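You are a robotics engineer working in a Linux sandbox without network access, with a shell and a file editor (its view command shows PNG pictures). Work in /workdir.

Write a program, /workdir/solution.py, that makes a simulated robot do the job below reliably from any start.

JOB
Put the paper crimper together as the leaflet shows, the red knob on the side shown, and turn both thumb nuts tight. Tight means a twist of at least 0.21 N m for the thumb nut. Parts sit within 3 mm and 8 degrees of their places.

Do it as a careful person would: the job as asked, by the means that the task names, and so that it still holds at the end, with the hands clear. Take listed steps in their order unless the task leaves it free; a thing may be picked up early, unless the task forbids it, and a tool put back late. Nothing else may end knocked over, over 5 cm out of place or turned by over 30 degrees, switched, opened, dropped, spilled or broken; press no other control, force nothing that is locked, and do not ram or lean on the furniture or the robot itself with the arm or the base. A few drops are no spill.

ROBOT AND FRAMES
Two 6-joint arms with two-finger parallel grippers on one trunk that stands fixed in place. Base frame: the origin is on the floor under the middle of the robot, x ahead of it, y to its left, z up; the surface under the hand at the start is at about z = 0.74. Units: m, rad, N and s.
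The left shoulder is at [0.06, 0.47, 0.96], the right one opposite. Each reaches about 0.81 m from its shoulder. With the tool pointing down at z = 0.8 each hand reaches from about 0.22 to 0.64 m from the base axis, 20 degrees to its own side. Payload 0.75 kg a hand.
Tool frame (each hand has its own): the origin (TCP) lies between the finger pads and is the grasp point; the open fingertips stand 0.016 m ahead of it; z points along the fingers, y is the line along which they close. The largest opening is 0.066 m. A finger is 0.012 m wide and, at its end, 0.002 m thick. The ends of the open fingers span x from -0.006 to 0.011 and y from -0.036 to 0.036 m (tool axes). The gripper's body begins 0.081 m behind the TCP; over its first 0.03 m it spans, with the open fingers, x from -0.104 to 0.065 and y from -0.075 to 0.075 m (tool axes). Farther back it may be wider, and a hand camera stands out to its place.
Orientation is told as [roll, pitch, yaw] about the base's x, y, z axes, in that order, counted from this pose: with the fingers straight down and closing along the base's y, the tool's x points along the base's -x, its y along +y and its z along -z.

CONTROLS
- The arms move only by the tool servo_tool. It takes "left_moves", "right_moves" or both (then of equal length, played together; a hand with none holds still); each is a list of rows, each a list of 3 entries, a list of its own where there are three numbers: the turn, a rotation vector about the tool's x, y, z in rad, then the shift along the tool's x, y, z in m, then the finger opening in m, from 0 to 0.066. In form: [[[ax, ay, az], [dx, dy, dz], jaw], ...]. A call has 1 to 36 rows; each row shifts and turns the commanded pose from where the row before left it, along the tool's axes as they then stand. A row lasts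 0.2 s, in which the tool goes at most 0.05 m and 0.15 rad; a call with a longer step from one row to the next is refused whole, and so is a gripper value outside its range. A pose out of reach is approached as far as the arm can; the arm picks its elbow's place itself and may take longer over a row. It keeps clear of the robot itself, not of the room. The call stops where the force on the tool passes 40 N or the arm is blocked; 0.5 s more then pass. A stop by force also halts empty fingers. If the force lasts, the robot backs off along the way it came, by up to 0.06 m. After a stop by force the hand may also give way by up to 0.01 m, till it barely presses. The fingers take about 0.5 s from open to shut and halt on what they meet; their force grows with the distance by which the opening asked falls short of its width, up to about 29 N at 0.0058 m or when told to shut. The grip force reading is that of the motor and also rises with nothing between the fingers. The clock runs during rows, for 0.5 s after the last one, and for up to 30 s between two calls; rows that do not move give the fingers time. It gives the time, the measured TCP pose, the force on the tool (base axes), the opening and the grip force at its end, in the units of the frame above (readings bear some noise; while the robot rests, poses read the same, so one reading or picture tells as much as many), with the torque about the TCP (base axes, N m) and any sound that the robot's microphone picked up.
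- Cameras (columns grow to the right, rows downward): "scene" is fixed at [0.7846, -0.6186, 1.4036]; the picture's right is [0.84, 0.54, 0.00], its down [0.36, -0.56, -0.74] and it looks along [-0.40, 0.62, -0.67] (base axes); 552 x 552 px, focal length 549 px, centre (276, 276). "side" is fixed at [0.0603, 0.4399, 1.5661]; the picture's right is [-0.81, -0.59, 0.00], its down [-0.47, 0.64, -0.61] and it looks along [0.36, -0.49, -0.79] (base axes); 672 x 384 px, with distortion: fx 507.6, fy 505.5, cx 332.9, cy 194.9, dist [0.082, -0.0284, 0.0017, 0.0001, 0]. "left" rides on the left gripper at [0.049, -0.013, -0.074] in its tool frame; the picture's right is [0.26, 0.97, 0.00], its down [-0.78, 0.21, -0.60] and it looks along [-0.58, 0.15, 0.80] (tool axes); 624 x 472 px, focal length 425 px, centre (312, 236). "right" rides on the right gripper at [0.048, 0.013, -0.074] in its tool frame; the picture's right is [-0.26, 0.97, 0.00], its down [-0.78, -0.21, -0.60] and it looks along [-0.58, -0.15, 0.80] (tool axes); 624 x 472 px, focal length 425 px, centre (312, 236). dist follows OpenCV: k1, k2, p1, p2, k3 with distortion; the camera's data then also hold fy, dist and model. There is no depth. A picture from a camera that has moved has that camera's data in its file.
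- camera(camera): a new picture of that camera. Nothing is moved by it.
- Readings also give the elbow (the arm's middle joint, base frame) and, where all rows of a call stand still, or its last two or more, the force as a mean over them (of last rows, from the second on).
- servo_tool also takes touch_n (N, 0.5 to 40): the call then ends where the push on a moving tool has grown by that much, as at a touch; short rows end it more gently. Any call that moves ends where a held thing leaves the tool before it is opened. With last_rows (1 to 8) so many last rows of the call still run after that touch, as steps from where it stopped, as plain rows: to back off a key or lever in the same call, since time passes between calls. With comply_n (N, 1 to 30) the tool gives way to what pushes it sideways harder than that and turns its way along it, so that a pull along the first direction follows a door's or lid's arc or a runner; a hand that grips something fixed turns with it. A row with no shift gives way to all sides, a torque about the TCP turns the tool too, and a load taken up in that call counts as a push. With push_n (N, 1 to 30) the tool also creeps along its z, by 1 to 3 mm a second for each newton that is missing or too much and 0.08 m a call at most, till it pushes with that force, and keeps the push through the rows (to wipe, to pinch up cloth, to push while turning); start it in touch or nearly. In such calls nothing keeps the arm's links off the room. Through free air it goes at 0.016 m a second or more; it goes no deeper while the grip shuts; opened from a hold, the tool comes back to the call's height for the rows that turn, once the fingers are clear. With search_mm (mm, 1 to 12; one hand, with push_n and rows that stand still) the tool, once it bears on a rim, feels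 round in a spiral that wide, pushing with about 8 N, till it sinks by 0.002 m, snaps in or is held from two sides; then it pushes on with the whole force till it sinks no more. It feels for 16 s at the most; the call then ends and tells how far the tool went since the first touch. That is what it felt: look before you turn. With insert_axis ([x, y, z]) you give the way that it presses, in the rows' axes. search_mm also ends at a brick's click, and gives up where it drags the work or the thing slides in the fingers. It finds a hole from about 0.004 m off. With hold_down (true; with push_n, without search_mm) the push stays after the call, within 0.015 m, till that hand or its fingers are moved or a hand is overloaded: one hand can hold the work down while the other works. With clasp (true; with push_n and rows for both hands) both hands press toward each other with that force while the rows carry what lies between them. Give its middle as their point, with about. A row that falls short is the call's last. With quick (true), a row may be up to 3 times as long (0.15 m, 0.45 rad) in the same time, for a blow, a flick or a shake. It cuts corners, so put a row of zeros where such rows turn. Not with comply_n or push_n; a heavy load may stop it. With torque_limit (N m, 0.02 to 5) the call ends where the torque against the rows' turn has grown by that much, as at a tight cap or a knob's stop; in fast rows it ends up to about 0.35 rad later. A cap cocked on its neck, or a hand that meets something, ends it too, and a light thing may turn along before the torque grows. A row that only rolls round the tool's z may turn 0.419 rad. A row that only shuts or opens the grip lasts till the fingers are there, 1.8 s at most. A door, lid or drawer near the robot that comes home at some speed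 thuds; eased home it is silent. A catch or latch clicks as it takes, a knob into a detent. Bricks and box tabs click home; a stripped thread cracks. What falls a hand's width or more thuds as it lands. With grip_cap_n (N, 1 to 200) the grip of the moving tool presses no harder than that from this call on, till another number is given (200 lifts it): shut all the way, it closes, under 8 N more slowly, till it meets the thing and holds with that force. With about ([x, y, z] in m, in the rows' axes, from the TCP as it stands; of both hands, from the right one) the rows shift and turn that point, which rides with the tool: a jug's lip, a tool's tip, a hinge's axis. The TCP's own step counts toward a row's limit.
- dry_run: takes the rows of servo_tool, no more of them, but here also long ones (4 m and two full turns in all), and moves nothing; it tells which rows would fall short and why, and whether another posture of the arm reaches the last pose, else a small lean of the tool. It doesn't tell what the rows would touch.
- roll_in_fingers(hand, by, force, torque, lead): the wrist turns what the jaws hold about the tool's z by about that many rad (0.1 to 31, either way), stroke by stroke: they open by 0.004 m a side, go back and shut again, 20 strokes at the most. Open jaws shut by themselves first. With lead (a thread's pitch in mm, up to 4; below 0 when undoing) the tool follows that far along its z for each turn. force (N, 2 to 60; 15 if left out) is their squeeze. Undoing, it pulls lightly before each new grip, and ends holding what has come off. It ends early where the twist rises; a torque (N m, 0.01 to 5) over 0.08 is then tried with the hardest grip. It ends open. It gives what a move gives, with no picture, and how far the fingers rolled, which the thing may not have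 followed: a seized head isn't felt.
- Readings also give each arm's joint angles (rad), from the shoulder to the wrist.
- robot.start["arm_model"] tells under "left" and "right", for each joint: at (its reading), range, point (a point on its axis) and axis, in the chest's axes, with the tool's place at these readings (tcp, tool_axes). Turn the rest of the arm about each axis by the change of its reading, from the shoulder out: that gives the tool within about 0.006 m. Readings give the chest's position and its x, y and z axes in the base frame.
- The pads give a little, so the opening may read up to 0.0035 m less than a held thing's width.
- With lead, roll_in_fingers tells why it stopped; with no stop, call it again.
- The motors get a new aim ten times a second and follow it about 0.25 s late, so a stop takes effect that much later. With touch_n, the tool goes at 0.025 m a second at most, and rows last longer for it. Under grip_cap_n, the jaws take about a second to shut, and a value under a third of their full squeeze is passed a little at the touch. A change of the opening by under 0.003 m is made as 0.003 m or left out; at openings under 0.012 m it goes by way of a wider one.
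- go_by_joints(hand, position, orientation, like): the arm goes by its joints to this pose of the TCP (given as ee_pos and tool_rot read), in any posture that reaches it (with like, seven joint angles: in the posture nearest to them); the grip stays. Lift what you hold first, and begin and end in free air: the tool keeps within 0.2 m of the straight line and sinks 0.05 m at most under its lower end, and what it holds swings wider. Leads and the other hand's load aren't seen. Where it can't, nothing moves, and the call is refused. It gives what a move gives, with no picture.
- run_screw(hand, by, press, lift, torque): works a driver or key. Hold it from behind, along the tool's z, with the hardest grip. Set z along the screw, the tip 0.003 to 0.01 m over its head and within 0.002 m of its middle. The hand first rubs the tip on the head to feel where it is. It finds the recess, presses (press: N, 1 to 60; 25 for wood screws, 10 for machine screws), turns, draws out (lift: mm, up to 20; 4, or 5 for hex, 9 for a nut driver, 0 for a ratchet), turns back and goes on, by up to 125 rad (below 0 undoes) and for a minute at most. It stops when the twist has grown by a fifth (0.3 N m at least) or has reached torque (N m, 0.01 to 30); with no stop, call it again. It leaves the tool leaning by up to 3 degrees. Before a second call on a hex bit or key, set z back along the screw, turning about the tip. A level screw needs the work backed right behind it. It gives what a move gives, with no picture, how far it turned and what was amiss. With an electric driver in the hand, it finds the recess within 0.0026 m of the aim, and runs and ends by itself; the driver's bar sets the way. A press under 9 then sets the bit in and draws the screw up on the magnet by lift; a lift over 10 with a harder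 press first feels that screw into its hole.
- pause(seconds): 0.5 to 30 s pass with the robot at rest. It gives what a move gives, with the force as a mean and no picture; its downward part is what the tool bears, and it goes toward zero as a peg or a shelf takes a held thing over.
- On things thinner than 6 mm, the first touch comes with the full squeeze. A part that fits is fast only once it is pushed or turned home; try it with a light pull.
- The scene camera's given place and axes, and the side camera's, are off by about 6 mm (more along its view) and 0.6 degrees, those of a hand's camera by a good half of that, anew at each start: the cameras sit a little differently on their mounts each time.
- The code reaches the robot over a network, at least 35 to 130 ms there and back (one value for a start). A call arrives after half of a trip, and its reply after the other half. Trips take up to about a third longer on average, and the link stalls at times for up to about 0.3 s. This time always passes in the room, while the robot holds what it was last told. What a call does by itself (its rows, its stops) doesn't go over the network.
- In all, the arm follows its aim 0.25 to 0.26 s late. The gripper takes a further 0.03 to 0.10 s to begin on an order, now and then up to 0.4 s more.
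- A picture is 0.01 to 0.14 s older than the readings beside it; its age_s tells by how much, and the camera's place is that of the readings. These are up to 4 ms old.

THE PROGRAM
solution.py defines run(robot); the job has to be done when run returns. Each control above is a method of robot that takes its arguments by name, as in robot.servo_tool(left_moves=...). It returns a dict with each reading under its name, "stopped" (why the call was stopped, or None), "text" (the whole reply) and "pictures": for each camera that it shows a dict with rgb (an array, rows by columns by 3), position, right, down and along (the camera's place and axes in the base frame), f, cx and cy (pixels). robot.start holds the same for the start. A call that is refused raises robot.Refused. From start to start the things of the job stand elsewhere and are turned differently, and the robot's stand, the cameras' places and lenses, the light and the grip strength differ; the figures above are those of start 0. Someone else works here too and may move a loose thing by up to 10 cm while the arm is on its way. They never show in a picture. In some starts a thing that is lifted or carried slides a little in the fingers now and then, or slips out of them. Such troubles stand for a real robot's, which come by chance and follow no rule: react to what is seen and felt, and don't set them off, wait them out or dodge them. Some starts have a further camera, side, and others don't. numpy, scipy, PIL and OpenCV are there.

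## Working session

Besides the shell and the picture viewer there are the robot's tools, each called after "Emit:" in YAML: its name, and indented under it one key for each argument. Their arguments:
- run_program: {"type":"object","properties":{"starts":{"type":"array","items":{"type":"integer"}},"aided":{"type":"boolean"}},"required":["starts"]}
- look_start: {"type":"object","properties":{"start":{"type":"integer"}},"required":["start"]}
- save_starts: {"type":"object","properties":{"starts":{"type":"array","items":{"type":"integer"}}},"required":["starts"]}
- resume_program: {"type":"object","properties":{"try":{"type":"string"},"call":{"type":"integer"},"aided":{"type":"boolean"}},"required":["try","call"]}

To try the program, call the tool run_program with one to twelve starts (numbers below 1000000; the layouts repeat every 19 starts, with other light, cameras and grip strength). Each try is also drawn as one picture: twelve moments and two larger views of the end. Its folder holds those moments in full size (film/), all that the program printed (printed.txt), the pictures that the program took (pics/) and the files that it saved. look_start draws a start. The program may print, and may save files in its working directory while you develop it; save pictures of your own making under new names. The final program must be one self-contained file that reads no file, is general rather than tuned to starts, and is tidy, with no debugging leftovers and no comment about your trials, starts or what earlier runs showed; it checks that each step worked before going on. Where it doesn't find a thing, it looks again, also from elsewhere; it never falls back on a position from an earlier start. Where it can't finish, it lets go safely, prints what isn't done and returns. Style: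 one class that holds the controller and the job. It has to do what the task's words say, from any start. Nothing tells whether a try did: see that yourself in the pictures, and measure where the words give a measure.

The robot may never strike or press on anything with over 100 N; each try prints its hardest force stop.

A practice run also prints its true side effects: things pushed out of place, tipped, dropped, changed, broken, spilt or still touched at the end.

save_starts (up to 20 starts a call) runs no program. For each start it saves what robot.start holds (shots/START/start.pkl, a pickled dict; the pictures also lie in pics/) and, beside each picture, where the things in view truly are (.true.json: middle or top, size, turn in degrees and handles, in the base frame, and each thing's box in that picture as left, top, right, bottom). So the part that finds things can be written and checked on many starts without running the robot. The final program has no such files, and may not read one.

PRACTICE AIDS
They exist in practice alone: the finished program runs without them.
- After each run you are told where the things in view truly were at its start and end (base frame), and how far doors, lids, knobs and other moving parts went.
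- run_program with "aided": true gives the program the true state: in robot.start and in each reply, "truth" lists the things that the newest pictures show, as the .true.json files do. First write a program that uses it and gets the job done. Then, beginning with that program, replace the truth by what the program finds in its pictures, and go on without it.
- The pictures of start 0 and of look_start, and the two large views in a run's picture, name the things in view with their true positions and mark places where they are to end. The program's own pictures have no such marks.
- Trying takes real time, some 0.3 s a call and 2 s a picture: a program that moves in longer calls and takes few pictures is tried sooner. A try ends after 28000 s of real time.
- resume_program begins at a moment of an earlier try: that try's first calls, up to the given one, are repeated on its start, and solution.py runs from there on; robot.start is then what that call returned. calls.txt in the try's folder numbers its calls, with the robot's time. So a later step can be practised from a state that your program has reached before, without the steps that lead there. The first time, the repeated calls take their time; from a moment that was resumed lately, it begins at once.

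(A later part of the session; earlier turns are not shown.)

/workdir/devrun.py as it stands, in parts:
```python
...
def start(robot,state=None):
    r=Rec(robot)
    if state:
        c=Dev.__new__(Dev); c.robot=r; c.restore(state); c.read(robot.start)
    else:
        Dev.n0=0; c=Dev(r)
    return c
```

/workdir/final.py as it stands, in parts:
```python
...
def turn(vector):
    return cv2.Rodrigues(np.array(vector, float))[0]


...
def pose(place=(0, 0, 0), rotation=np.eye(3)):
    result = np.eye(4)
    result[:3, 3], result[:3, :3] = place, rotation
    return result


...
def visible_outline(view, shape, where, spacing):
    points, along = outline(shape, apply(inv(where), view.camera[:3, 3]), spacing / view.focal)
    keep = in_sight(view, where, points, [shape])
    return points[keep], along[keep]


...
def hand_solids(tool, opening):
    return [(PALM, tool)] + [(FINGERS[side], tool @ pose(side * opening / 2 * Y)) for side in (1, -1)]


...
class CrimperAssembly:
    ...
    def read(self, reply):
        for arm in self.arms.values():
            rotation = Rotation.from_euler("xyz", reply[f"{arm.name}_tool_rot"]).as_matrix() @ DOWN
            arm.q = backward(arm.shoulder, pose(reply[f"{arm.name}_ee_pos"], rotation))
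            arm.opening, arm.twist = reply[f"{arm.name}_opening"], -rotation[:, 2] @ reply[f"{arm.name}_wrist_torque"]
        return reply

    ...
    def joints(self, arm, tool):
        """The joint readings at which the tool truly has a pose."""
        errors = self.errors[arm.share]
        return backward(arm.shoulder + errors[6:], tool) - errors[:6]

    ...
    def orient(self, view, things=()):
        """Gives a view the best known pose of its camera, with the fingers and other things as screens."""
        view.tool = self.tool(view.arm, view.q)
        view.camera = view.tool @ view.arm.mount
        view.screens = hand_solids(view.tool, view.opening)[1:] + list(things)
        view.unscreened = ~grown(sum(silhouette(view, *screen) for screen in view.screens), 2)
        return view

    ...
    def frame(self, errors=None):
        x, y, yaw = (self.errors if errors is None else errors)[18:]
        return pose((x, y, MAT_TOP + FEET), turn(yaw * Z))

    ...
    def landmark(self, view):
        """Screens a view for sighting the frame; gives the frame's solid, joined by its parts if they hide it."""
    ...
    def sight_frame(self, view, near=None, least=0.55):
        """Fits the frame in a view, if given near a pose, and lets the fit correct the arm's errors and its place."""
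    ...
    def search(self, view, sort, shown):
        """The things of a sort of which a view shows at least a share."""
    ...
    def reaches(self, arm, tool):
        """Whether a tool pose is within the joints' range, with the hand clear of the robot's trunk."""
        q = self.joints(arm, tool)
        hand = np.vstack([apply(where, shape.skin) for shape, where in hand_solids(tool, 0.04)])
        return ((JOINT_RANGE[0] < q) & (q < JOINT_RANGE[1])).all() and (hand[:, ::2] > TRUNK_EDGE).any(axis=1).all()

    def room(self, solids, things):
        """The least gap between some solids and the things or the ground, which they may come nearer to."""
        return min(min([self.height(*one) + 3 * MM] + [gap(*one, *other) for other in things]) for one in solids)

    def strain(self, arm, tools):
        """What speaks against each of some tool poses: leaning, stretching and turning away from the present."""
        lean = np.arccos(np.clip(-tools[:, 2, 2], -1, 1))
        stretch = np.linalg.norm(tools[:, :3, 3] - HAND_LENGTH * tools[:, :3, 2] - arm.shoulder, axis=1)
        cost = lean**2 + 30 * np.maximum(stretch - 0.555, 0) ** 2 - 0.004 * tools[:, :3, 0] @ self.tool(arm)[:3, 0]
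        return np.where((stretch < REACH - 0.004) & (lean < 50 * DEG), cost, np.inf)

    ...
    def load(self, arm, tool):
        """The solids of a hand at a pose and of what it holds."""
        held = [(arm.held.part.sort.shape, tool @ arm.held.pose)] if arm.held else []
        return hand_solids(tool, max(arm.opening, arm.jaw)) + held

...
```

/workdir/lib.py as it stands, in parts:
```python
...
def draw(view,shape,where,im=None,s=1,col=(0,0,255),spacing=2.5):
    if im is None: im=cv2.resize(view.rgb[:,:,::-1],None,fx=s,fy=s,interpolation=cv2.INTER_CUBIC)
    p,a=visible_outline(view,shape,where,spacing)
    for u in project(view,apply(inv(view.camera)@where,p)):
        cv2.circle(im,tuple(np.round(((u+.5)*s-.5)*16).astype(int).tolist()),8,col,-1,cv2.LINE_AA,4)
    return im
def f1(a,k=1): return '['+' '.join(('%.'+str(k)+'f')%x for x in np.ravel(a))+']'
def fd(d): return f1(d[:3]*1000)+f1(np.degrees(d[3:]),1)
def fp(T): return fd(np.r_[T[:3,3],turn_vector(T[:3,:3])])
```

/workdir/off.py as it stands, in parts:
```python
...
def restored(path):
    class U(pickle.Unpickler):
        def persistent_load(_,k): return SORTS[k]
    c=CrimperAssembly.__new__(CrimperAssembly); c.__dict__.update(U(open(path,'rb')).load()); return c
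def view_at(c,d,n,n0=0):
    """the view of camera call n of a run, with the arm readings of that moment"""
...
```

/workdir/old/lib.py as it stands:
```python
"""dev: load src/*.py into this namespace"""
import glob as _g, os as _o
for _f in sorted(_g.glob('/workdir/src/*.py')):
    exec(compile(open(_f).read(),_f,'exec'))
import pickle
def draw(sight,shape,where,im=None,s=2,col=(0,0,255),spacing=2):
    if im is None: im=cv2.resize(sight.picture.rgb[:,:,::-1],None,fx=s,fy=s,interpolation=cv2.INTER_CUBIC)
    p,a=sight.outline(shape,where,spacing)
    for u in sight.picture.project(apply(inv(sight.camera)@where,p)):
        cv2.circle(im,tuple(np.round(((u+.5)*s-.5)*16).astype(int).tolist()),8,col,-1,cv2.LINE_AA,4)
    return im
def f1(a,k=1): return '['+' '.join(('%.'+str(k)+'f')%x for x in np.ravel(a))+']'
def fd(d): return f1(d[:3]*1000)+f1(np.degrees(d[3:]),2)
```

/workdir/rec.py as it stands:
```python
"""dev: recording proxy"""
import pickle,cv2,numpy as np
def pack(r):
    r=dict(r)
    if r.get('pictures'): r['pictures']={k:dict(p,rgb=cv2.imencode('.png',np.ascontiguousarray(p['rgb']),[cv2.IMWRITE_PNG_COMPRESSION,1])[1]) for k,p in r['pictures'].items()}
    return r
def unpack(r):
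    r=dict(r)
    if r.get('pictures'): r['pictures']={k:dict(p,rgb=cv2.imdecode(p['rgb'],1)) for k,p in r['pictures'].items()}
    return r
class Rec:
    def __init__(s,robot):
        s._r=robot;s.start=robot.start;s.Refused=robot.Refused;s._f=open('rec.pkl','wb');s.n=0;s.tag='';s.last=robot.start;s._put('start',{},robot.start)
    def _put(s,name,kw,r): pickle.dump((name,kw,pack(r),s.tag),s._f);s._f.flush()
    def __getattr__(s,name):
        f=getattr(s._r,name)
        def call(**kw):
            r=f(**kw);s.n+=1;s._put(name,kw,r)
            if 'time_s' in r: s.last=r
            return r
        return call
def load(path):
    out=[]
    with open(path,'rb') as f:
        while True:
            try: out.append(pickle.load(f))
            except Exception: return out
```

```bash
cd /workdir && ./lg 20 ">install bridge" | head -170
```

```text
/workdir/runs/037_start20
 248   420 >install bridge.l
 248   420  plan l bridge.l   -> plan c0.28 lean 16>16 at [647 242 761] 
 248   420  >take l bridge.l  
 248   420    plan l bridge.l   -> plan c0.28 lean 16>16 at [647 242 761] 
 249   424    travel r [240 -420 1000] -> True [-2.8 -0.4 -0.2][-0.0 0.4 -0.2]
 251   430    travel l [639 264 829] -> True [-0.6 -0.6 -0.4][0.1 0.2 0.2]
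 252   430    relocate bridge.l  -> True [651.6 238.9 760.4][0.3 0.3 0.6]
 252   430    plan l bridge.l   -> plan c0.50 lean 14>14 at [652 239 760] 
 252   430   hover l bridge.l   -> plan c0.50 lean 14>14 at [652 239 760] 
 253   432    glide l [644 249 801] -> True [-2.0 1.7 -4.0][0.4 0.6 0.2]
 254   432    relocate bridge.l  -> True [652.5 238.7 760.0][0.1 0.4 -179.3]
 255   434    glide l [650 244 771] -> True [-0.2 0.0 -0.8][0.2 0.3 0.2]
 255   434    settle l [650 244 771] 0.0012 -> True [-0.2 0.0 -0.8][0.2 0.3 0.2]
 255   434   close_in l bridge.l plan c0.50 lean 14>14 at [652 239 760] -> True 
 256   435   set_jaw l 0 -> True 52.1
 257   436   glide l [652 243 807] -> True [2.0 -0.1 3.6][-0.4 -0.3 0.0]
 258   436   inspect l  2.5000 -> True [2.3 -0.0 13.2][117.0 117.8 -0.2]
 258   436     fit m0.97 n460 [-0.1 -0.3 -0.7][0.3 -0.0 0.5] f0.48 s0.71
 258   436  take l bridge.l   -> plan c0.50 lean 14>14 at [652 239 760] 
 258   436  >insert bridge.l [0 0 0]
 259   441    travel l [392 -14 896] -> True [1.5 -0.1 -0.5][-0.1 -0.1 0.0]
 260   441    inspect l  1.2000 -> True [1.8 -0.0 13.4][117.0 117.9 -0.4]
 260   441      fit m0.89 n461 [-0.0 -0.5 -0.3][0.1 -0.0 -0.1] f0.27 s0.71
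 260   441    sight_frame  -> None 
 260   441    sight_frame  -> None 
 260   441   line_up bridge.l [0 0 0] -> False 
 260   441   >put_down l
 261   446    travel l [473 199 788] -> True [-0.2 -2.1 0.6][-0.4 -0.2 -0.2]
 262   446    inspect l  1.5000 -> True [2.3 -0.0 13.2][117.0 117.6 -0.3]
 262   446      fit m0.98 n460 [0.0 0.5 0.3][-0.2 -0.1 0.1] f0.24 s0.71
 263   447    glide l [473 200 767] -> True [0.2 -0.3 -0.1][-0.0 -0.2 0.1]
 263   447    settle l [473 200 767] 0.0015 -> True [0.2 -0.3 -0.1][-0.0 -0.2 0.1]
 264   449     set_jaw l 0.0641 -> True 63.8
 265   451     glide l [466 209 817] -> True [0.4 0.4 1.8][0.0 0.1 -0.2]
 265   451    let_go l 0.0641 0.0500 -> None 
 266   452    set_jaw l 0.0660 -> True 64.1
 267   452    relocate bridge.l  -> True [474.7 195.1 751.6][-0.4 0.3 -179.9]
 267   452   put_down l -> None 
 267   452  insert bridge.l [0 0 0] -> False 
 268   457   travel l [240 420 1000] -> True [0.4 -0.5 -0.7][0.0 -0.2 -0.1]
 270   459   glide l [240 340 980] -> True [0.4 -0.2 0.2][-0.0 -0.1 0.1]
 272   461   glide l [240 100 980] -> True [0.0 -1.2 0.3][-0.2 0.1 0.1]
 274   464   glide l [360 170 950] -> True [0.6 0.3 0.5][-0.2 -0.1 -0.4]
 276   466   glide l [420 400 970] -> True [0.5 0.5 -0.3][0.0 0.2 -0.4]
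 278   468   glide l [450 240 960] -> True [0.1 -0.0 0.4][0.0 0.1 -0.1]
 280   471   travel l [356 99 960] -> True [-0.0 -1.2 0.1][0.0 0.1 0.2]
 281   471  sweep l 0 ->  
 281   471   sight_frame  -> m0.81 n446 [-0.4 2.2 -0.4][0.0 0.0 0.1] 
 281   471   sight_frame  -> m0.82 n437 [0.0 -0.0 -0.2][0.0 0.0 -0.0] 
 281   471   sight_frame  -> m0.76 n310 [0.4 -0.6 0.1][-0.0 -0.0 -0.0] 
 281   471   sight_frame  -> m0.76 n309 [0.5 1.2 -0.4][0.0 0.0 0.1] 
 281   471   sight_frame  -> m0.74 n259 [0.9 0.6 -0.6][0.0 -0.0 0.0] 
 281   471   sight_frame  -> m0.72 n210 [-1.2 -2.1 -0.6][-0.1 0.0 -0.1] 
 281   471   sight_frame  -> None 
 281   471  find_frame  -> True 
 281   471  plan l bridge.l   -> plan c0.45 lean 15>15 at [475 195 752] 
 281   471  >take l bridge.l  
 281   471    plan l bridge.l   -> plan c0.45 lean 15>15 at [475 195 752] 
 282   476    travel l [475 210 822] -> True [0.8 -0.9 -1.2][-0.0 0.1 0.0]
 283   476    relocate bridge.l  -> True [474.7 196.7 753.8][-0.3 0.1 -0.1]
 283   476    plan l bridge.l   -> plan c0.32 lean 15>15 at [475 197 754] 
 283   476   hover l bridge.l   -> plan c0.32 lean 15>15 at [475 197 754] 
 284   478    glide l [475 204 795] -> True [-0.2 0.2 -0.3][-0.3 0.2 0.0]
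 285   478    relocate bridge.l  -> True [475.1 196.3 752.9][-0.3 0.2 -0.1]
 286   480    glide l [475 196 765] -> True [-1.3 -0.5 -1.1][-0.3 0.1 -0.1]
 289   482    settle l [475 196 765] 0.0012 -> False [-1.7 0.8 -1.1][0.3 0.3 -0.4]
 289   482   close_in l bridge.l plan c0.32 lean 15>15 at [475 197 754] -> True 
 290   484   set_jaw l 0 -> True 51.5
 291   485   glide l [474 195 801] -> True [1.9 -1.1 3.4][-0.1 -0.2 0.1]
 292   485   inspect l  2.5000 -> True [4.4 -0.0 12.4][-118.8 -119.5 15.5]
 292   485     fit m0.96 n413 [-0.0 -0.5 0.4][0.1 0.2 -0.3] f0.98 s0.70
 292   485  take l bridge.l   -> plan c0.32 lean 15>15 at [475 197 754] 
 292   485  >insert bridge.l [0 0 0]
 293   489    travel l [394 -17 897] -> True [1.9 1.2 3.3][-0.1 -0.0 0.1]
 294   489    inspect l  1.2000 -> True [4.4 0.0 12.8][-119.0 -119.6 15.5]
 294   489      fit m0.93 n410 [0.1 -0.2 -0.4][-0.2 -0.2 0.0] f0.98 s0.70
 294   489    sight_frame  -> None 
 294   489    sight_frame  -> None 
 294   489   line_up bridge.l [0 0 0] -> False 
 294   489   >put_down l
 295   494    travel l [475 194 789] -> True [-0.7 -1.9 1.0][-0.4 0.1 -0.1]
 296   494    inspect l  1.5000 -> True [4.4 -0.0 12.4][-118.7 -119.3 15.4]
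 296   494      fit m0.97 n413 [-0.1 0.2 0.4][0.3 0.3 -0.0] f0.98 s0.70
 297   495    glide l [475 194 768] -> True [0.4 -1.5 1.1][-0.1 -0.2 0.2]
 297   495    settle l [475 194 768] 0.0015 -> True [0.4 -1.5 1.1][-0.1 -0.2 0.2]
 298   496     set_jaw l 0.0635 -> True 63.3
 299   498     glide l [474 208 815] -> True [-0.0 0.1 0.1][0.1 0.1 0.1]
 299   498    let_go l 0.0635 0.0500 -> None 
 300   500    set_jaw l 0.0660 -> True 66.1
 301   500    relocate bridge.l  -> True [474.1 197.2 753.8][-0.4 0.1 -0.2]
 301   500   put_down l -> None 
 301   500  insert bridge.l [0 0 0] -> False 
 302   505   travel l [240 420 1000] -> True [0.6 -0.3 0.9][-0.1 0.1 0.1]
 304   507   glide l [240 340 980] -> True [0.8 0.1 -0.9][-0.0 -0.1 -0.1]
 306   509   glide l [240 100 980] -> True [0.2 -1.0 -1.1][-0.1 -0.1 -0.0]
 308   511   glide l [360 170 950] -> True [-0.4 -0.7 0.9][-0.1 0.1 -0.0]
 310   514   glide l [420 400 970] -> True [0.8 0.7 0.1][-0.0 0.2 -0.1]
 312   515   glide l [450 240 960] -> True [-0.3 1.1 -2.0][0.2 -0.1 0.1]
 314   519   travel l [355 101 960] -> True [-0.7 0.1 -0.5][0.2 0.0 0.3]
 315   519  sweep l 0 ->  
 315   519   sight_frame  -> m0.80 n457 [-0.3 0.5 0.5][0.0 -0.0 -0.0] 
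 315   519   sight_frame  -> m0.81 n441 [-0.0 0.1 0.1][0.0 0.0 0.0] 
 315   519   sight_frame  -> m0.82 n328 [1.0 -0.5 0.6][-0.1 -0.1 0.0] 
 315   519   sight_frame  -> m0.78 n320 [-0.3 1.1 -1.0][0.1 0.1 0.0] 
 315   519   sight_frame  -> m0.74 n264 [-0.7 -0.0 -0.1][0.0 0.0 -0.0] 
 315   519   sight_frame  -> m0.83 n217 [-0.8 -1.3 -0.3][-0.0 0.0 -0.1] 
 315   519   sight_frame  -> None 
 315   519  find_frame  -> True 
 315   519  plan l bridge.l   -> plan c0.32 lean 15>15 at [474 197 754] 
 315   519  >take l bridge.l  
 315   519    plan l bridge.l   -> plan c0.32 lean 15>15 at [474 197 754] 
 316   525    travel l [474 182 824] -> True [-2.0 -0.1 -2.5][0.4 0.1 -0.1]
 317   525    relocate bridge.l  -> True [475.3 196.8 754.6][0.3 0.1 0.1]
 317   525    plan l bridge.l   -> plan c0.28 lean 15>15 at [475 197 755] 
 317   525   hover l bridge.l   -> plan c0.28 lean 15>15 at [475 197 755] 
 318   527    glide l [475 189 796] -> True [0.1 -0.1 -1.1][0.4 0.1 -0.0]
 319   527    relocate bridge.l  -> True [475.4 196.8 753.5][0.0 0.5 -180.0]
 320   529    glide l [475 197 766] -> True [-0.3 -0.2 -1.1][0.4 0.1 -0.0]
 320   529    settle l [475 197 766] 0.0012 -> True [-0.3 -0.2 -1.1][0.4 0.1 -0.0]
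 320   529   close_in l bridge.l plan c0.28 lean 15>15 at [475 197 755] -> True 
 321   530   set_jaw l 0 -> True 51.5
 322   531   glide l [475 197 802] -> True [-0.9 -0.5 2.0][-0.1 -0.3 -0.0]
 323   531   inspect l  2.5000 -> True [4.0 -0.0 12.7][-119.4 -119.4 15.5]
 323   531     fit m0.95 n408 [-0.0 -0.0 0.0][-0.2 -0.0 -0.0] f0.35 s0.70
 323   531  take l bridge.l   -> plan c0.28 lean 15>15 at [475 197 755] 
 323   531  >insert bridge.l [0 0 0]
 324   540    travel l [394 -16 897] -> True [1.2 -0.9 1.5][-0.4 0.0 -0.2]
 325   540    inspect l  1.2000 -> True [3.9 0.1 12.8][-119.3 -119.5 15.7]
 325   540      fit m0.91 n415 [0.1 -0.1 -0.1][0.1 -0.1 -0.1] f0.99 s0.71
 325   540    sight_frame  -> None 
 325   540    sight_frame  -> None 
 325   540   line_up bridge.l [0 0 0] -> False 
 325   540   >put_down l
 326   544    travel l [475 195 788] -> True [1.2 -1.6 1.5][0.0 -0.2 0.0]
 327   544    inspect l  1.5000 -> True [4.2 -0.0 12.5][-119.3 -119.3 15.4]
 327   544      fit m0.97 n410 [-0.1 0.3 0.2][-0.0 0.2 0.1] f0.98 s0.70
 328   546    glide l [475 194 768] -> True [1.3 -0.4 1.0][-0.2 -0.2 0.3]
 328   546    settle l [475 194 768] 0.0015 -> True [1.3 -0.4 1.0][-0.2 -0.2 0.3]
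 329   547     set_jaw l 0.0635 -> True 63.3
 330   549     glide l [473 207 815] -> True [-0.9 -1.1 0.8][0.0 -0.1 -0.0]
 330   549    let_go l 0.0635 0.0500 -> None 
 331   551    set_jaw l 0.0660 -> True 63.3
 332   551    relocate bridge.l  -> True [473.3 196.2 753.6][-0.3 0.1 -0.2]
 332   551   put_down l -> None 
 332   551  insert bridge.l [0 0 0] -> False 
 333   556   travel l [240 420 1000] -> True [0.3 -0.6 0.4][-0.0 -0.2 -0.1]
 335   558   glide l [240 340 980] -> True [-0.4 -0.6 0.4][-0.0 -0.2 0.1]
 337   560   glide l [240 100 980] -> True [1.1 -3.2 0.6][-0.1 0.2 -0.0]
 339   562   glide l [360 170 950] -> True [0.6 -0.4 0.1][-0.1 -0.1 -0.2]
 341   565   glide l [420 400 970] -> True [0.6 -0.8 0.8][0.0 0.0 -0.0]
 343   566   glide l [450 240 960] -> True [1.5 0.1 -0.7][0.0 0.2 -0.0]
 345   570   travel l [355 101 960] -> True [-0.0 0.1 -1.8][-0.0 0.1 0.1]
 346   570  sweep l 0 ->  
 346   570   sight_frame  -> m0.79 n451 [1.0 0.0 0.6][-0.0 -0.0 0.0] 
 346   570   sight_frame  -> m0.81 n443 [-0.1 0.1 0.3][0.0 -0.0 0.0] 
 346   570   sight_frame  -> m0.80 n306 [0.1 -0.8 0.6][-0.1 -0.0 -0.0] 
 346   570   sight_frame  -> m0.78 n310 [0.1 1.4 -0.8][0.1 0.1 0.1] 
 346   570   sight_frame  -> m0.75 n266 [-0.4 0.4 -0.6][0.0 0.0 -0.0] 
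 346   570   sight_frame  -> m0.77 n213 [-0.7 -2.0 -0.0][-0.1 -0.0 -0.1] 
 346   570   sight_frame  -> None 
 346   570  find_frame  -> True 
 346   570  plan l bridge.l   -> plan c0.33 lean 15>15 at [473 196 754] 
 346   570  >take l bridge.l  
 346   570    plan l bridge.l   -> plan c0.33 lean 15>15 at [473 196 754] 
 347   576    travel l [473 181 824] -> True [-1.5 1.0 -2.3][0.4 0.4 0.2]
 348   576    relocate bridge.l  -> True [474.0 195.7 754.3][0.3 0.1 -0.0]
 348   576    plan l bridge.l   -> plan c0.30 lean 15>15 at [474 196 754] 
 348   576   hover l bridge.l   -> plan c0.30 lean 15>15 at [474 196 754] 
 349   578    glide l [474 188 795] -> True [-0.7 -1.0 0.2][0.1 0.2 -0.1]
```

```bash
cd /workdir && cat off.py lib.py t.py | head -150; ls runs/037_start20/pics | head -100 | tr '\n' ' '; ls runs/037_start20/*.pkl
```

```text
"""dev: offline replay helpers"""
from lib import *
from rec import *
import glob
class Fake:
    def __init__(s,start): s.start=start
def replay(d):
    R=load(d+'/rec.pkl'); st=unpack(R[0][2]); c=CrimperAssembly(Fake(st)); V=[]; truth={}
    for name,kw,r,tag in R[1:]:
        if name=='camera':
            r=unpack(r); c.robot.camera=lambda camera: r
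            a=c.arms[1 if kw['camera']=='left' else -1]; v=c.snap(a); v.tag=tag; v.truth=r.get('truth',[]); V.append(v)
        elif 'left_ee_pos' in r: c.read(r)
    return c,V
def truths(V):
    T=[]
    for v in V:
        for t in v.truth:
            if not any(o['name']==t['name'] and length(np.subtract(o['centre'],t['centre']))<.004 for o in T): T.append(t)
    return T
KEY={'knob roller':'knob','plain roller':'plain','bridge':'bridge','feed plate':'feed','thumb nut':'nut','brass block':'brass','nylon block':'nylon'}
SORTS={s.name:s for s in (KNOB_ROLLER,PLAIN_ROLLER,BRIDGE,FEED_PLATE,NUT,BRASS,NYLON)}
def restored(path):
    class U(pickle.Unpickler):
        def persistent_load(_,k): return SORTS[k]
    c=CrimperAssembly.__new__(CrimperAssembly); c.__dict__.update(U(open(path,'rb')).load()); return c
def view_at(c,d,n,n0=0):
    """the view of camera call n of a run, with the arm readings of that moment"""
    R=load(d+'/rec.pkl')
    for name,kw,r,tag in R[:n-n0+1]:
        if 'left_ee_pos' in r: c.read(r)
    assert name=='camera',name
    r=unpack(r); c.robot=Record(camera=lambda camera:r)
    return c.look(c.arms[1 if kw['camera']=='left' else -1])
"""dev: load src/*.py into this namespace"""
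import glob as _g, pickle, time, sys
exec(compile(''.join(open(_f).read() for _f in sorted(_g.glob('/workdir/src/*.py'))),'/workdir/built.py','exec'))
def draw(view,shape,where,im=None,s=1,col=(0,0,255),spacing=2.5):
    if im is None: im=cv2.resize(view.rgb[:,:,::-1],None,fx=s,fy=s,interpolation=cv2.INTER_CUBIC)
    p,a=visible_outline(view,shape,where,spacing)
    for u in project(view,apply(inv(view.camera)@where,p)):
        cv2.circle(im,tuple(np.round(((u+.5)*s-.5)*16).astype(int).tolist()),8,col,-1,cv2.LINE_AA,4)
    return im
def f1(a,k=1): return '['+' '.join(('%.'+str(k)+'f')%x for x in np.ravel(a))+']'
def fd(d): return f1(d[:3]*1000)+f1(np.degrees(d[3:]),1)
def fp(T): return fd(np.r_[T[:3,3],turn_vector(T[:3,:3])])
from off import *
for n in (1,4,5,7,8,9,10,12,13,17,18):
    d='runs/013_start%d'%n; c,V=replay(d); old=pickle.load(open(d+'/state.pkl','rb'))
    c.errors=old['errors']; c.mat=old['mat']; c.cradles=old['cradles']
    for p,o in zip(c.parts,old['parts']): p.pose=o.pose
    c.spot=c.work_spot(); t0=time.time(); txt=''
    for rnd in range(4):
      for p in sorted(c.parts,key=lambda p:p.pose[0,3]):
        if c.awkward(p):
            ch=p.sort.grips+p.sort.spare_grips
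            pl=min(filter(None,[c.plan(a,p,c.berths(a,p),ch) for a in c.arms.values()]),key=lambda pl:pl.cost+.1*(pl.arm is not p.arm),default=None)
            txt+='\n   %s.%s %s t%.0f '%(p.sort.name[:5],p.arm.name[0],f1(p.pose[:2,3]*1000,0),np.degrees(np.arccos(abs(p.pose[2,2]))))
            if not pl: txt+='NO PLAN'; continue
            txt+='%s c%.2f lean %.0f>%.0f w%.1f to %s t%.0f'%(pl.arm.name[0],pl.cost,np.degrees(np.arccos(-pl.tool[2,2])),np.degrees(np.arccos(-(pl.end@pl.grip.tool)[2,2])),pl.grip.width*1000,f1(pl.end[:2,3]*1000,0),np.degrees(np.arccos(abs(pl.end[2,2]))))
            y=pl.end[:3,1]; p.pose=pose(np.r_[pl.end[:2,3],.758],turn((np.arctan2(y[1],y[0])-np.pi/2)*Z))
    print(n,f1(c.errors[18:20]*1000,0),'->',f1(c.spot[:2,3]*1000,0),'%.3f'%c.stretch(c.spot),'%.0fs'%(time.time()-t0),txt)
    ends=np.array([c.frame(),c.spot]); txt=''
    for arm,grip in sorted(product(c.arms.values(),STAND.grips),key=lambda pair:c.strain(pair[0],ends@pair[1].tool).sum()):
        if all(c.reaches(arm,t) for t in (*ends@grip.tool,*ends@grip.tool@pose(-.08*Z))) and c.room(hand_solids(c.frame()@grip.tool,min(grip.width+.02,OPEN)),c.things())>4*MM:
            txt='frame %s w%.0f lean %.0f y%.0f|'%(arm.name[0],grip.width*1000,np.degrees(np.arccos(-grip.tool[2,2])),grip.tool[1,3]*1000); break
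    c.place_frame(c.spot,0,0)
    for p in c.parts:
        pl=c.plan(p.arm,p,[lifted(c.frame()@p.seat,p.sort.drop)],p.sort.grips); txt+=' %.2f'%pl.cost if pl else ' NONE'
        p.pose=None; p.seated=True
    print('   ',txt)
000_left.json 000_left.png 000_right.json 000_right.png 000_scene.json 000_scene.png 000_side.json 000_side.png 005_left.json 005_left.png 007_left.json 007_left.png 009_left.json 009_left.png 012_left.json 012_left.png 014_left.json 014_left.png 019_right.json 019_right.png 021_right.json 021_right.png 024_right.json 024_right.png 026_right.json 026_right.png 028_right.json 028_right.png 031_right.json 031_right.png 037_left.json 037_left.png 039_left.json 039_left.png 044_left.json 044_left.png 046_left.json 046_left.png 052_left.json 052_left.png 057_right.json 057_right.png 060_right.json 060_right.png 068_right.json 068_right.png 070_right.json 070_right.png 076_right.json 076_right.png 080_right.json 080_right.png 082_right.json 082_right.png 087_right.json 087_right.png 089_right.json 089_right.png 095_right.json 095_right.png 097_right.json 097_right.png 104_right.json 104_right.png 106_right.json 106_right.png 112_right.json 112_right.png 118_left.json 118_left.png 121_left.json 121_left.png 125_left.json 125_left.png 129_left.json 129_left.png 136_left.json 136_left.png 141_right.json 141_right.png 143_right.json 143_right.png 150_right.json 150_right.png 154_right.json 154_right.png 166_right.json 166_right.png 170_left.json 170_left.png 173_left.json 173_left.png 179_left.json 179_left.png 181_left.json 181_left.png 193_left.json 193_left.png 198_right.json 198_right.png runs/037_start20/rec.pkl
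runs/037_start20/state_115.pkl
runs/037_start20/state_141.pkl
runs/037_start20/state_166.pkl
runs/037_start20/state_187.pkl
runs/037_start20/state_208.pkl
runs/037_start20/state_228.pkl
runs/037_start20/state_248.pkl
runs/037_start20/state_26.pkl
runs/037_start20/state_43.pkl
runs/037_start20/state_63.pkl
runs/037_start20/state_79.pkl
```

View /workdir/runs/037_start20/film.png

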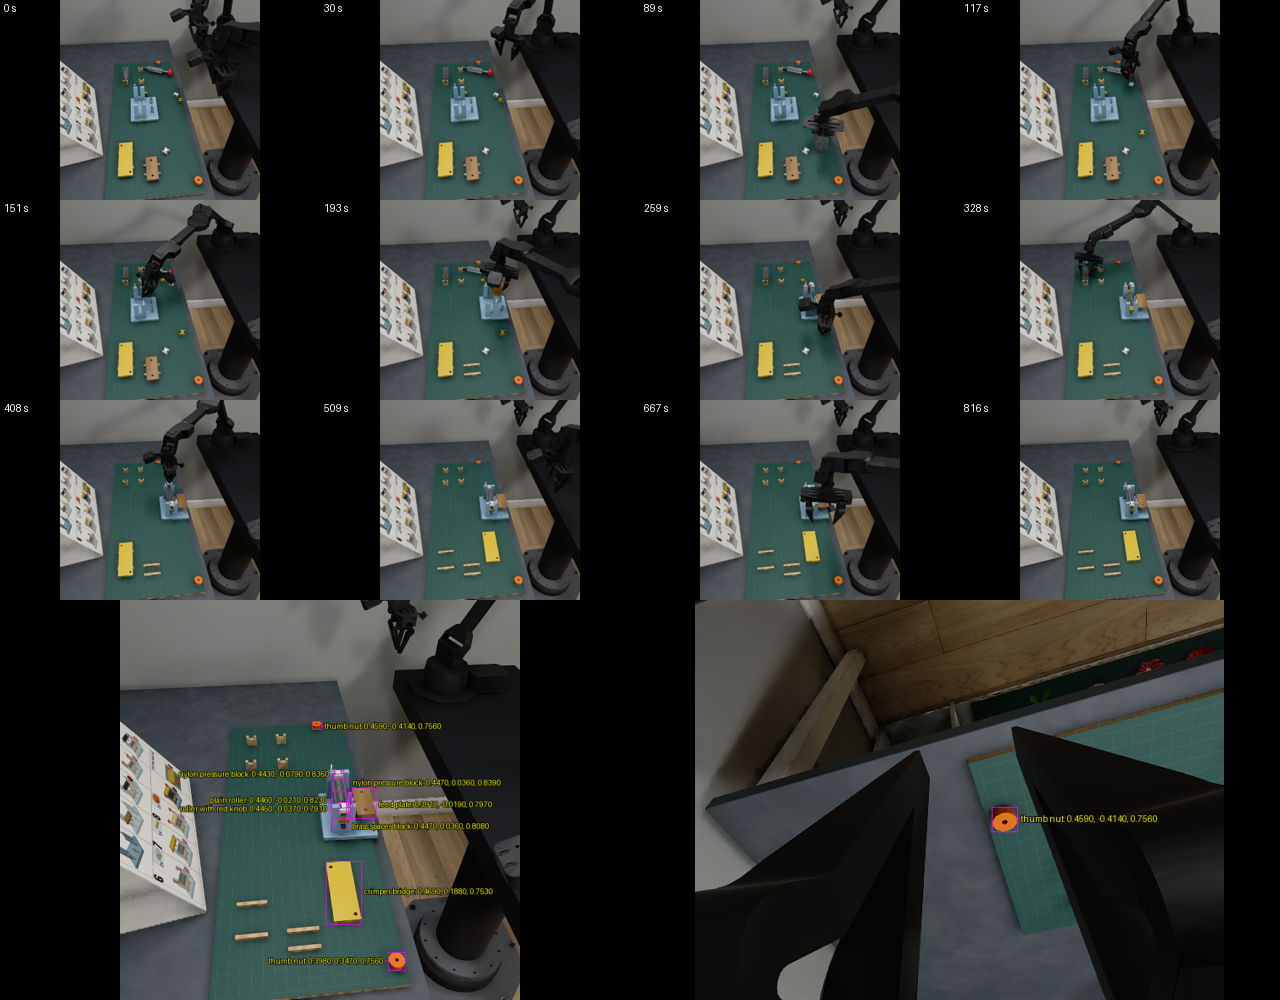

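```bash
cd /workdir && cat > e.py <<'E'
from off import *
d='runs/037_start20'
ims=[]
for n in (260,281):
    c=restored(d+'/state_248.pkl'); v=view_at(c,d,n)
    a=c.arms[1]
    if n==260:
        p=c.parts[7]; p.pose=None
        a.held=Record(part=p,pose=pose(np.array([1.8,0,13.4])*MM,turn(np.array([117,117.9,-.4])*DEG)),width=.052)
    shape=c.landmark(v)
    print(shape is FRAME, len(visible_outline(v,shape,c.frame(),3.0)[0]))
    f=c.sight_frame(v,least=0)
    print(f and (f.match,f.count,fd(f.twist)))
    c.orient(v); shape=c.landmark(v)
    ims.append(draw(v,shape,c.frame()))
cv2.imwrite('v/a.png',np.hstack(ims))
E
./py e.py
```

```text
False 114
(np.float64(0.47204150760533065), 114, '[-0.2 -0.3 -0.2][0.0 0.0 -0.0]')
True 441
(np.float64(0.8191078944520185), 446, '[-0.3 2.0 -1.0][0.1 0.1 0.0]')
```

View /workdir/v/a.png

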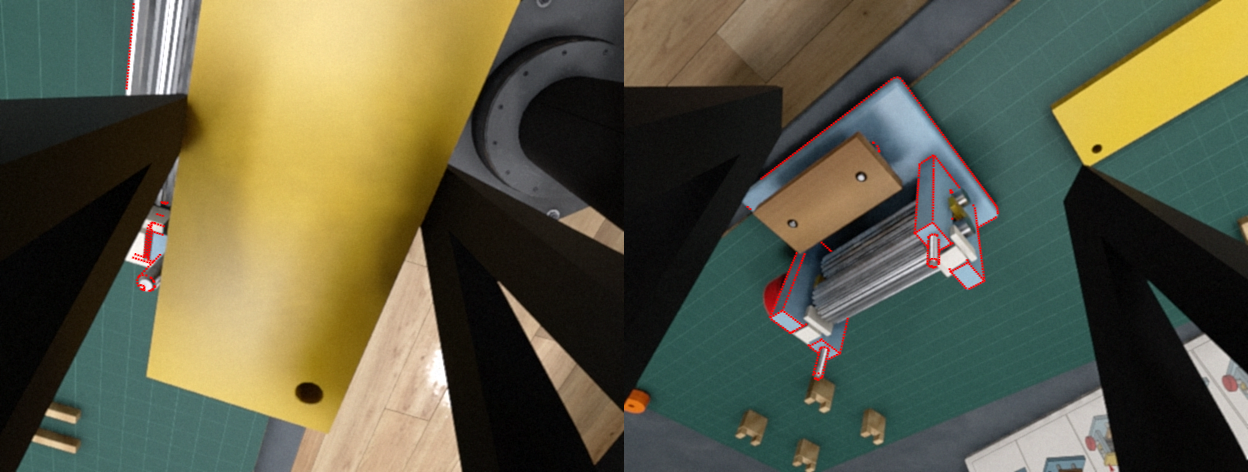

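```bash
cd /workdir && for d in runs/037_* runs/035_* runs/034_*; do echo $d; awk '/>insert/{p=$4; on=1; s=""} on&&/sight_frame/{s=s" "$5" "$6} on&&/line_up/{printf "%s%s %s| ", p, s, $NF=="True"?"":"FAIL"; on=0} /wiggle/{printf "W "}' $d/log.txt | cut -c1-420; echo; done
```

```text
runs/037_start20
feed.l m0.84 n119 | knob.r m0.76 n120 | brass.l m0.80 n233 | W brass.r m0.85 n279 | W plain.r m0.55 n92 | W nylon.l m0.77 n207 | W nylon.r m0.66 n187 | W bridge.l None  None  FAIL| bridge.l None  None  FAIL| bridge.l None  None  FAIL| bridge.l None  None  FAIL| bridge.l None  None  FAIL| bridge.l None  None  FAIL| bridge.l None  None  FAIL| bridge.l None  None  FAIL| 

runs/037_start27
feed.l m0.85 n115 | knob.r m0.65 n139 | brass.l m0.78 n258 | brass.r m0.75 n291 | plain.r m0.74 n134 | nylon.l m0.72 n232 | nylon.r m0.56 n180 | W bridge.l m0.77 n116 | thumb.l m0.75 n147 | W thumb.r m0.71 n188 | 

runs/037_start29
feed.l m0.97 n149 | knob.r m0.84 n179 | brass.l m0.91 n333 | brass.r m0.81 n333 | plain.r m0.86 n174 | nylon.l m0.82 n163 | W nylon.r m0.80 n275 | 

runs/037_start32
feed.l m0.89 n123 | knob.r m0.74 n116 | brass.l m0.85 n278 | brass.r m0.85 n251 | plain.r m0.79 n192 | nylon.l m0.78 n182 | W nylon.r m0.80 n166 | bridge.l m0.76 n113 | thumb.l m0.71 n173 | thumb.r m0.76 n139 | W 

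runs/037_start36
feed.l m0.78 n74 | knob.r m0.81 n183 | brass.l m0.83 n268 | W brass.r m0.80 n281 | plain.r m0.79 n105 | nylon.l m0.83 n192 | W nylon.r m0.75 n186 | bridge.l m0.90 n121 | thumb.l m0.72 n167 | thumb.r m0.80 n270 | 

runs/037_start37
feed.l m0.89 n135 | knob.r m0.90 n170 | brass.l m0.88 n288 | brass.r m0.87 n275 | plain.r m0.90 n125 | nylon.l m0.83 n180 | nylon.r m0.79 n238 | bridge.l m0.79 n108 | thumb.l m0.94 n173 | thumb.r m0.83 n142 | 

runs/035_start1

runs/035_start3
feed.l m0.88 n149 | knob.r m0.75 n156 | brass.l m0.85 n334 | brass.r m0.80 n259 | plain.r m0.75 n163 | nylon.l m0.76 n210 | nylon.r m0.77 n225 | bridge.l m0.80 n174 | thumb.l m0.71 n192 | W W W thumb.r m0.59 n220 | W 

runs/035_start4
feed.l m0.93 n138 | knob.r m0.86 n171 | brass.l m0.80 n252 | brass.r m0.87 n268 | plain.r m0.90 n146 | nylon.l m0.82 n162 | nylon.r m0.85 n169 | bridge.l m0.82 n102 | thumb.l m0.85 n156 | thumb.r m0.70 n158 | 

runs/035_start5
feed.l m0.90 n121 | knob.r m0.72 n128 | brass.l m0.83 n283 | W W brass.r m0.76 n288 | plain.r m0.87 n121 | nylon.l m0.89 n293 | nylon.r m0.76 n178 | bridge.l m0.74 n162 | thumb.l m0.67 n169 | W thumb.r m0.70 n172 | 

runs/035_start7
feed.l m0.94 n116 | knob.r m0.79 n121 | brass.l m0.85 n286 | W W brass.r m0.87 n300 | plain.r m0.79 n111 | nylon.l m0.86 n240 | nylon.r m0.69 n294 | bridge.l m0.76 n131 | thumb.l m0.75 n173 | thumb.r m0.61 n186 | W 

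runs/035_start9
feed.l m0.89 n185 | knob.r m0.82 n182 | brass.l m0.81 n307 | brass.r m0.88 n260 | W plain.r m0.86 n111 | W W nylon.l m0.78 n179 | nylon.r m0.82 n165 | bridge.l m0.69 n175 | thumb.l m0.59 n184 | W W W thumb.r m0.61 n178 | 

runs/034_start0
feed.l m0.92 n166 | knob.r m0.82 n175 | brass.l m0.91 n387 | W brass.r m0.92 n242 | W plain.r m0.65 n198 | nylon.l m0.91 n310 | W nylon.r m0.81 n286 | bridge.l m0.86 n135 | W thumb.l m0.62 n174 | thumb.r m0.59 n145 | 

runs/034_start2
feed.l m0.72 n74 | knob.r m0.87 n163 | brass.l m0.77 n341 | W brass.r m0.86 n276 | plain.r m0.92 n301 | nylon.l m0.71 n173 | nylon.r m0.82 n233 | bridge.l m0.64 n114 | thumb.l m0.65 n161 | thumb.r m0.79 n159 | W 

runs/034_start3
feed.l m0.84 n174 | knob.r m0.83 n171 | brass.l FAIL| brass.l m0.76 n420 | brass.r m0.86 n242 | W plain.r m0.88 n160 | nylon.l m0.78 n207 | W nylon.r m0.82 n214 | W bridge.l m0.88 n172 | thumb.l m0.71 n195 | thumb.r m0.67 n149 | 

runs/034_start6
feed.l m0.86 n141 | knob.r m0.79 n183 | brass.l m0.87 n242 | brass.r m0.79 n289 | W plain.r m0.77 n247 | W W nylon.l m0.80 n211 | nylon.r m0.80 n237 | bridge.l m0.69 n123 | thumb.l m0.84 n158 | thumb.r m0.59 n172 | W W W 
```

```bash
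cd /workdir && cat > e.py <<'E'
from off import *
d='runs/037_start29'
c=restored(d+'/state_268.pkl'); p=c.parts[7]; a=p.arm
print(fp(p.pose), f1(c.errors[:9]*1000))
goals=[c.frame()@p.seat]
things=c.things(but=p)
for P in (p.pose,pose((.65,.235,.7605)),pose((.655,.235,.759)),pose((.66,.235,.7605))):
  print(fp(P))
  for g in p.sort.grips:
    for tw in p.sort.twins:
        t=P@tw@g.tool; s=c.strain(a,t[None])[0]
        if s<9:
            print('  ',f1(t[:3,2],2),f1(t[:3,0],1),'%.2f'%s,c.reaches(a,t),c.reaches(a,t@pose(-.06*Z)),'%.1f'%(1000*c.room(hand_solids(t,.06),things)),f1(c.joints(a,t),2), '| end %.1f'%(1000*c.room(hand_solids(goals[0]@tw@g.tool,.058),things)))
E
./py e.py | awk '!seen[$0]++' | head -70
```

```text
[656.4 244.0 755.3][0.3 -1.2 0.9] [-7.5 5.6 -1.3 44.3 -2.9 9.0 0.3 -1.3 -0.5]
[656.4 244.0 755.3][0.3 -1.2 0.9]
   [0.20 -0.33 -0.92] [-0.0 0.9 -0.3] 0.17 True True -1.9 [-0.27 1.07 0.82 -0.37 0.97 1.39] | end 11.6
   [0.20 -0.25 -0.95] [-0.0 1.0 -0.3] 0.13 True True -1.8 [-0.30 1.09 0.77 -0.25 1.02 1.31] | end 12.7
   [0.20 -0.16 -0.97] [-0.0 1.0 -0.2] 0.10 True True -1.5 [-0.33 1.12 0.69 -0.15 1.08 1.23] | end 12.7
   [0.20 -0.08 -0.98] [0.0 -1.0 0.1] 0.09 True True -1.2 [-0.35 1.15 0.64 -0.05 1.14 -1.95] | end 12.6
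   [0.20 -0.16 -0.97] [0.0 -1.0 0.2] 0.10 True True -1.5 [-0.32 1.11 0.72 -0.15 1.07 -1.89] | end 12.7
   [0.20 -0.25 -0.95] [0.0 -1.0 0.3] 0.12 True True -1.8 [-0.29 1.08 0.79 -0.26 1.01 -1.82] | end 12.7
   [0.11 -0.33 -0.94] [0.0 -0.9 0.3] 0.17 False True 0.6 [-0.25 1.17 0.63 -0.37 1.16 -1.76] | end 13.1
   [0.20 -0.33 -0.92] [0.0 -0.9 0.3] 0.17 True True -1.9 [-0.26 1.07 0.84 -0.37 0.96 -1.74] | end 12.6
[650.0 235.0 760.5][0.0 0.0 0.0]
   [0.17 -0.34 -0.93] [0.0 0.9 -0.3] 0.17 True True 3.9 [-0.28 1.07 0.81 -0.37 1.01 1.38] | end 11.6
   [0.17 -0.25 -0.95] [0.0 1.0 -0.3] 0.12 True True 4.1 [-0.31 1.09 0.75 -0.26 1.06 1.30] | end 12.7
   [0.17 -0.17 -0.97] [0.0 1.0 -0.2] 0.10 True True 4.4 [-0.34 1.12 0.68 -0.16 1.12 1.24] | end 12.7
   [0.17 -0.09 -0.98] [-0.0 -1.0 0.1] 0.08 True True 4.7 [-0.36 1.14 0.62 -0.06 1.18 -1.95] | end 12.6
   [0.17 -0.17 -0.97] [-0.0 -1.0 0.2] 0.09 True True 4.4 [-0.33 1.11 0.71 -0.16 1.10 -1.89] | end 12.7
   [0.17 -0.25 -0.95] [-0.0 -1.0 0.3] 0.12 True True 4.1 [-0.30 1.08 0.78 -0.27 1.04 -1.82] | end 12.7
   [0.09 -0.34 -0.94] [-0.0 -0.9 0.3] 0.17 False True 6.5 [-0.26 1.17 0.61 -0.38 1.20 -1.77] | end 13.1
   [0.17 -0.34 -0.93] [-0.0 -0.9 0.3] 0.16 True True 3.9 [-0.27 1.06 0.83 -0.38 1.00 -1.74] | end 12.6
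   [0.09 -0.34 -0.94] [0.0 -0.9 0.3] 0.17 False True 6.5 [-0.26 1.17 0.61 -0.38 1.20 -1.77] | end 13.1
   [0.17 -0.34 -0.93] [0.0 -0.9 0.3] 0.16 True True 3.9 [-0.27 1.06 0.83 -0.38 1.00 -1.74] | end 12.6
   [0.17 -0.25 -0.95] [0.0 -1.0 0.3] 0.12 True True 4.1 [-0.30 1.08 0.78 -0.27 1.04 -1.82] | end 12.7
   [0.17 -0.17 -0.97] [0.0 -1.0 0.2] 0.09 True True 4.4 [-0.33 1.11 0.71 -0.16 1.10 -1.89] | end 12.7
   [0.17 -0.09 -0.98] [0.0 -1.0 0.1] 0.08 True True 4.7 [-0.36 1.14 0.62 -0.06 1.18 -1.95] | end 12.6
[655.0 235.0 759.0][0.0 0.0 0.0]
   [0.17 -0.34 -0.93] [0.0 0.9 -0.3] 0.17 True True 2.4 [-0.28 1.10 0.76 -0.37 1.03 1.38] | end 11.6
   [0.17 -0.25 -0.95] [0.0 1.0 -0.3] 0.13 True True 2.6 [-0.31 1.12 0.69 -0.26 1.08 1.30] | end 12.7
   [0.17 -0.17 -0.97] [0.0 1.0 -0.2] 0.11 False True 2.9 [-0.34 1.16 0.61 -0.16 1.15 1.24] | end 12.7
   [0.17 -0.17 -0.97] [-0.0 -1.0 0.2] 0.10 True True 2.9 [-0.33 1.14 0.65 -0.16 1.13 -1.89] | end 12.7
   [0.17 -0.25 -0.95] [-0.0 -1.0 0.3] 0.13 True True 2.6 [-0.30 1.11 0.72 -0.26 1.07 -1.83] | end 12.7
   [0.17 -0.34 -0.93] [-0.0 -0.9 0.3] 0.17 True True 2.4 [-0.27 1.09 0.78 -0.37 1.02 -1.75] | end 12.6
   [0.17 -0.34 -0.93] [0.0 -0.9 0.3] 0.17 True True 2.4 [-0.27 1.09 0.78 -0.37 1.02 -1.75] | end 12.6
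   [0.17 -0.25 -0.95] [0.0 -1.0 0.3] 0.13 True True 2.6 [-0.30 1.11 0.72 -0.26 1.07 -1.83] | end 12.7
   [0.17 -0.17 -0.97] [0.0 -1.0 0.2] 0.10 True True 2.9 [-0.33 1.14 0.65 -0.16 1.13 -1.89] | end 12.7
[660.0 235.0 760.5][0.0 0.0 0.0]
   [0.17 -0.34 -0.93] [0.0 0.9 -0.3] 0.18 True True 3.9 [-0.28 1.12 0.70 -0.36 1.06 1.37] | end 11.6
   [0.17 -0.25 -0.95] [0.0 1.0 -0.3] 0.14 False True 4.1 [-0.31 1.15 0.63 -0.26 1.12 1.29] | end 12.7
   [0.17 -0.25 -0.95] [-0.0 -1.0 0.3] 0.14 True True 4.1 [-0.30 1.14 0.66 -0.26 1.10 -1.83] | end 12.7
   [0.17 -0.34 -0.93] [-0.0 -0.9 0.3] 0.18 True True 3.9 [-0.27 1.12 0.72 -0.37 1.05 -1.76] | end 12.6
   [0.17 -0.34 -0.93] [0.0 -0.9 0.3] 0.18 True True 3.9 [-0.27 1.12 0.72 -0.37 1.05 -1.76] | end 12.6
   [0.17 -0.25 -0.95] [0.0 -1.0 0.3] 0.14 True True 4.1 [-0.30 1.14 0.66 -0.26 1.10 -1.83] | end 12.7
```

```bash
cd /workdir && cat > moved.py <<'E'
import glob,re,sys,numpy as np
for d in sorted(sum((glob.glob('runs/%s_*'%k) for k in sys.argv[1:]),[])):
    try: L=open(d+'/log.txt').read().split('\n')
    except: continue
    out=[]; at=None
    for l in L:
        m=re.search(r'plan \w (\S+) .*at \[(.*)\]',l)
        if m and ' plan ' in l[:22]: at=m[1],np.array(m[2].split(),float)
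        m=re.search(r'relocate (\S+) +-> (\w+) ?(?:\[(.*?)\])?',l)
        if 'put_down' in l and '>put' in l: at=None
        if m and at and m[1]==at[0]:
            if m[2]=='False': out.append('%s LOST@%s'%(m[1],l.split()[0]))
            else:
                e=np.array(m[3].split(),float)-at[1]
                if np.linalg.norm(e)>12: out.append('%s %s@%s'%(m[1],e.round(),l.split()[0]))
        if '!!' in l and 'torque' not in l: out.append(l[:150])
        if re.search(r'(take|insert|check_seat|lower|close_in|wrench) .*-> (None|False)',l): out.append(' '.join(l.split()[2:5])+' NO@'+l.split()[0])
    print(d[5:],out[:12])
E
./py moved.py 034 035 037; python3 -c "
import pickle;s=pickle.load(open('/workdir/shots/0/start.pkl','rb'));print([j['range'] for j in s['arm_model']['left']['joints']] if 'joints' in s['arm_model']['left'] else s['arm_model']['left'])"
```

```text
034_start0 []
034_start2 []
034_start3 [' 128   216     !! stopped in row 8 (left hand): the held thing left the tool; the commanded pose is now the measured one ["left joints allow a turn ab', 'insert brass.l [0 NO@129', 'wrench r -> NO@537', ' 558   951   !! stopped in row 4 (right hand): the held thing left the tool; the commanded pose is now the measured one ["right joints allow a turn ab', 'wrench r -> NO@588', ' 599   994   !! stopped in row 2 (right hand): the held thing left the tool; the commanded pose is now the measured one ["right joints allow a turn ab', 'wrench r -> NO@629']
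034_start6 ['thumb.r [ 66. -11.  -1.]@346', 'close_in r thumb.r NO@346', 'take r thumb.r NO@346']
035_start1 ['  35    85    !! stopped in row 3 (left hand): the held thing left the tool; the commanded pose is now the measured one ["left joints allow a turn abo', 'take l brass.l NO@38', 'brass.r [-164.   74.    0.]@60', 'brass.l LOST@82', 'take l brass.l NO@82']
035_start3 []
035_start4 []
035_start5 ['brass.l [-46. -44.  -0.]@59', ' 744  1108  !! stopped in row 1 (right hand): the held thing left the tool; the commanded pose is now the measured one ["right joints allow a turn abo', ' 987  1398  !! stopped in row 2 (left hand): the held thing left the tool; the commanded pose is now the measured one ["left joints allow a turn about']
035_start7 ['  34    95     !! None ["left hand out of reach, approached as far as the arm can: row 16 (row 16: the arm would meet the robot\'s body; short by 0.009', '  39   107     !! None ["left hand out of reach, approached as far as the arm can: row 15 (row 15: the arm would meet the robot\'s body; short by 0.008', 'take l nylon.l NO@43', '  84   185     !! None ["left hand out of reach, approached as far as the arm can: row 16 (row 16: the arm would meet the robot\'s body; short by 0.012', '  89   197     !! None ["left hand out of reach, approached as far as the arm can: row 15 (row 15: the arm would meet the robot\'s body; short by 0.006', 'take l nylon.l NO@93', '  94   208     !! None ["left hand out of reach, approached as far as the arm can: row 15 (row 15: the arm would meet the robot\'s body; short by 0.007', '  99   220     !! None ["left hand out of reach, approached as far as the arm can: row 15 (row 15: the arm would meet the robot\'s body; short by 0.008', ' 104   232     !! None ["left hand out of reach, approached as far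 as the arm can: row 15 (row 15: the arm would meet the robot\'s body; short by 0.008', 'take l nylon.l NO@108', ' 109   244      !! None ["left hand out of reach, approached as far as the arm can: row 15 (row 15: the arm would meet the robot\'s body; short by 0.00', ' 114   255      !! None ["left hand out of reach, approached as far as the arm can: row 15 (row 15: the arm would meet the robot\'s body; short by 0.00']
035_start9 [' 779  1127  !! stopped in row 2 (right hand): the held thing left the tool; the commanded pose is now the measured one ["right joints allow a turn abo', ' 813  1161  !! stopped in row 2 (right hand): the held thing left the tool; the commanded pose is now the measured one ["right joints allow a turn abo']
037_start20 ['insert bridge.l [0 NO@267', 'insert bridge.l [0 NO@301', 'insert bridge.l [0 NO@332', 'insert bridge.l [0 NO@363', 'insert bridge.l [0 NO@394', 'insert bridge.l [0 NO@426', 'insert bridge.l [0 NO@459', 'insert bridge.l [0 NO@494']
037_start27 []
037_start29 ['take l bridge.l NO@268', 'take l bridge.l NO@268', 'take l bridge.l NO@268', 'take l bridge.l NO@268', 'take l bridge.l NO@268', 'take l bridge.l NO@268', 'take l bridge.l NO@268', 'take l bridge.l NO@268']
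037_start32 []
037_start36 []
037_start37 []
{'at': [0.72658, 0.20857, 0.0, 1.48597, 0.00052, 1.46014, 0.72536], 'range': [[-3.05433, 3.05433], [-1.81514, 1.22173], [0.0, 0.0], [0.03491, 3.10669], [-3.05433, 3.05433], [-1.8326, 2.19911], [-3.05433, 3.05433]], 'point': [[0.06, 0.47, -0.048], [0.06, 0.47, 0.0], [0.06, 0.47, 0.0], [0.15, 0.39, 0.2812], [0.2983, 0.2582, 0.2565], [0.3725, 0.1923, 0.2441], [0.3714, 0.1931, 0.1394]], 'axis': [[0.0, 0.0, -1.0], [0.6643, 0.7475, 0.0], [0.0, 0.0, 0.0], [0.6643, 0.7475, 0.0], [-0.7418, 0.6592, 0.1235], [0.6642, 0.7475, -0.0006], [0.0102, -0.0083, 0.9999]], 'slides': [False, False, False, False, False, False, False], 'tcp': [0.3706, 0.1939, 0.0444], 'tool_axes': [[-1.0, 0.0003, 0.0094], [0.0004, 1.0, 0.0083], [-0.0094, 0.0083, -0.9999]]}
```

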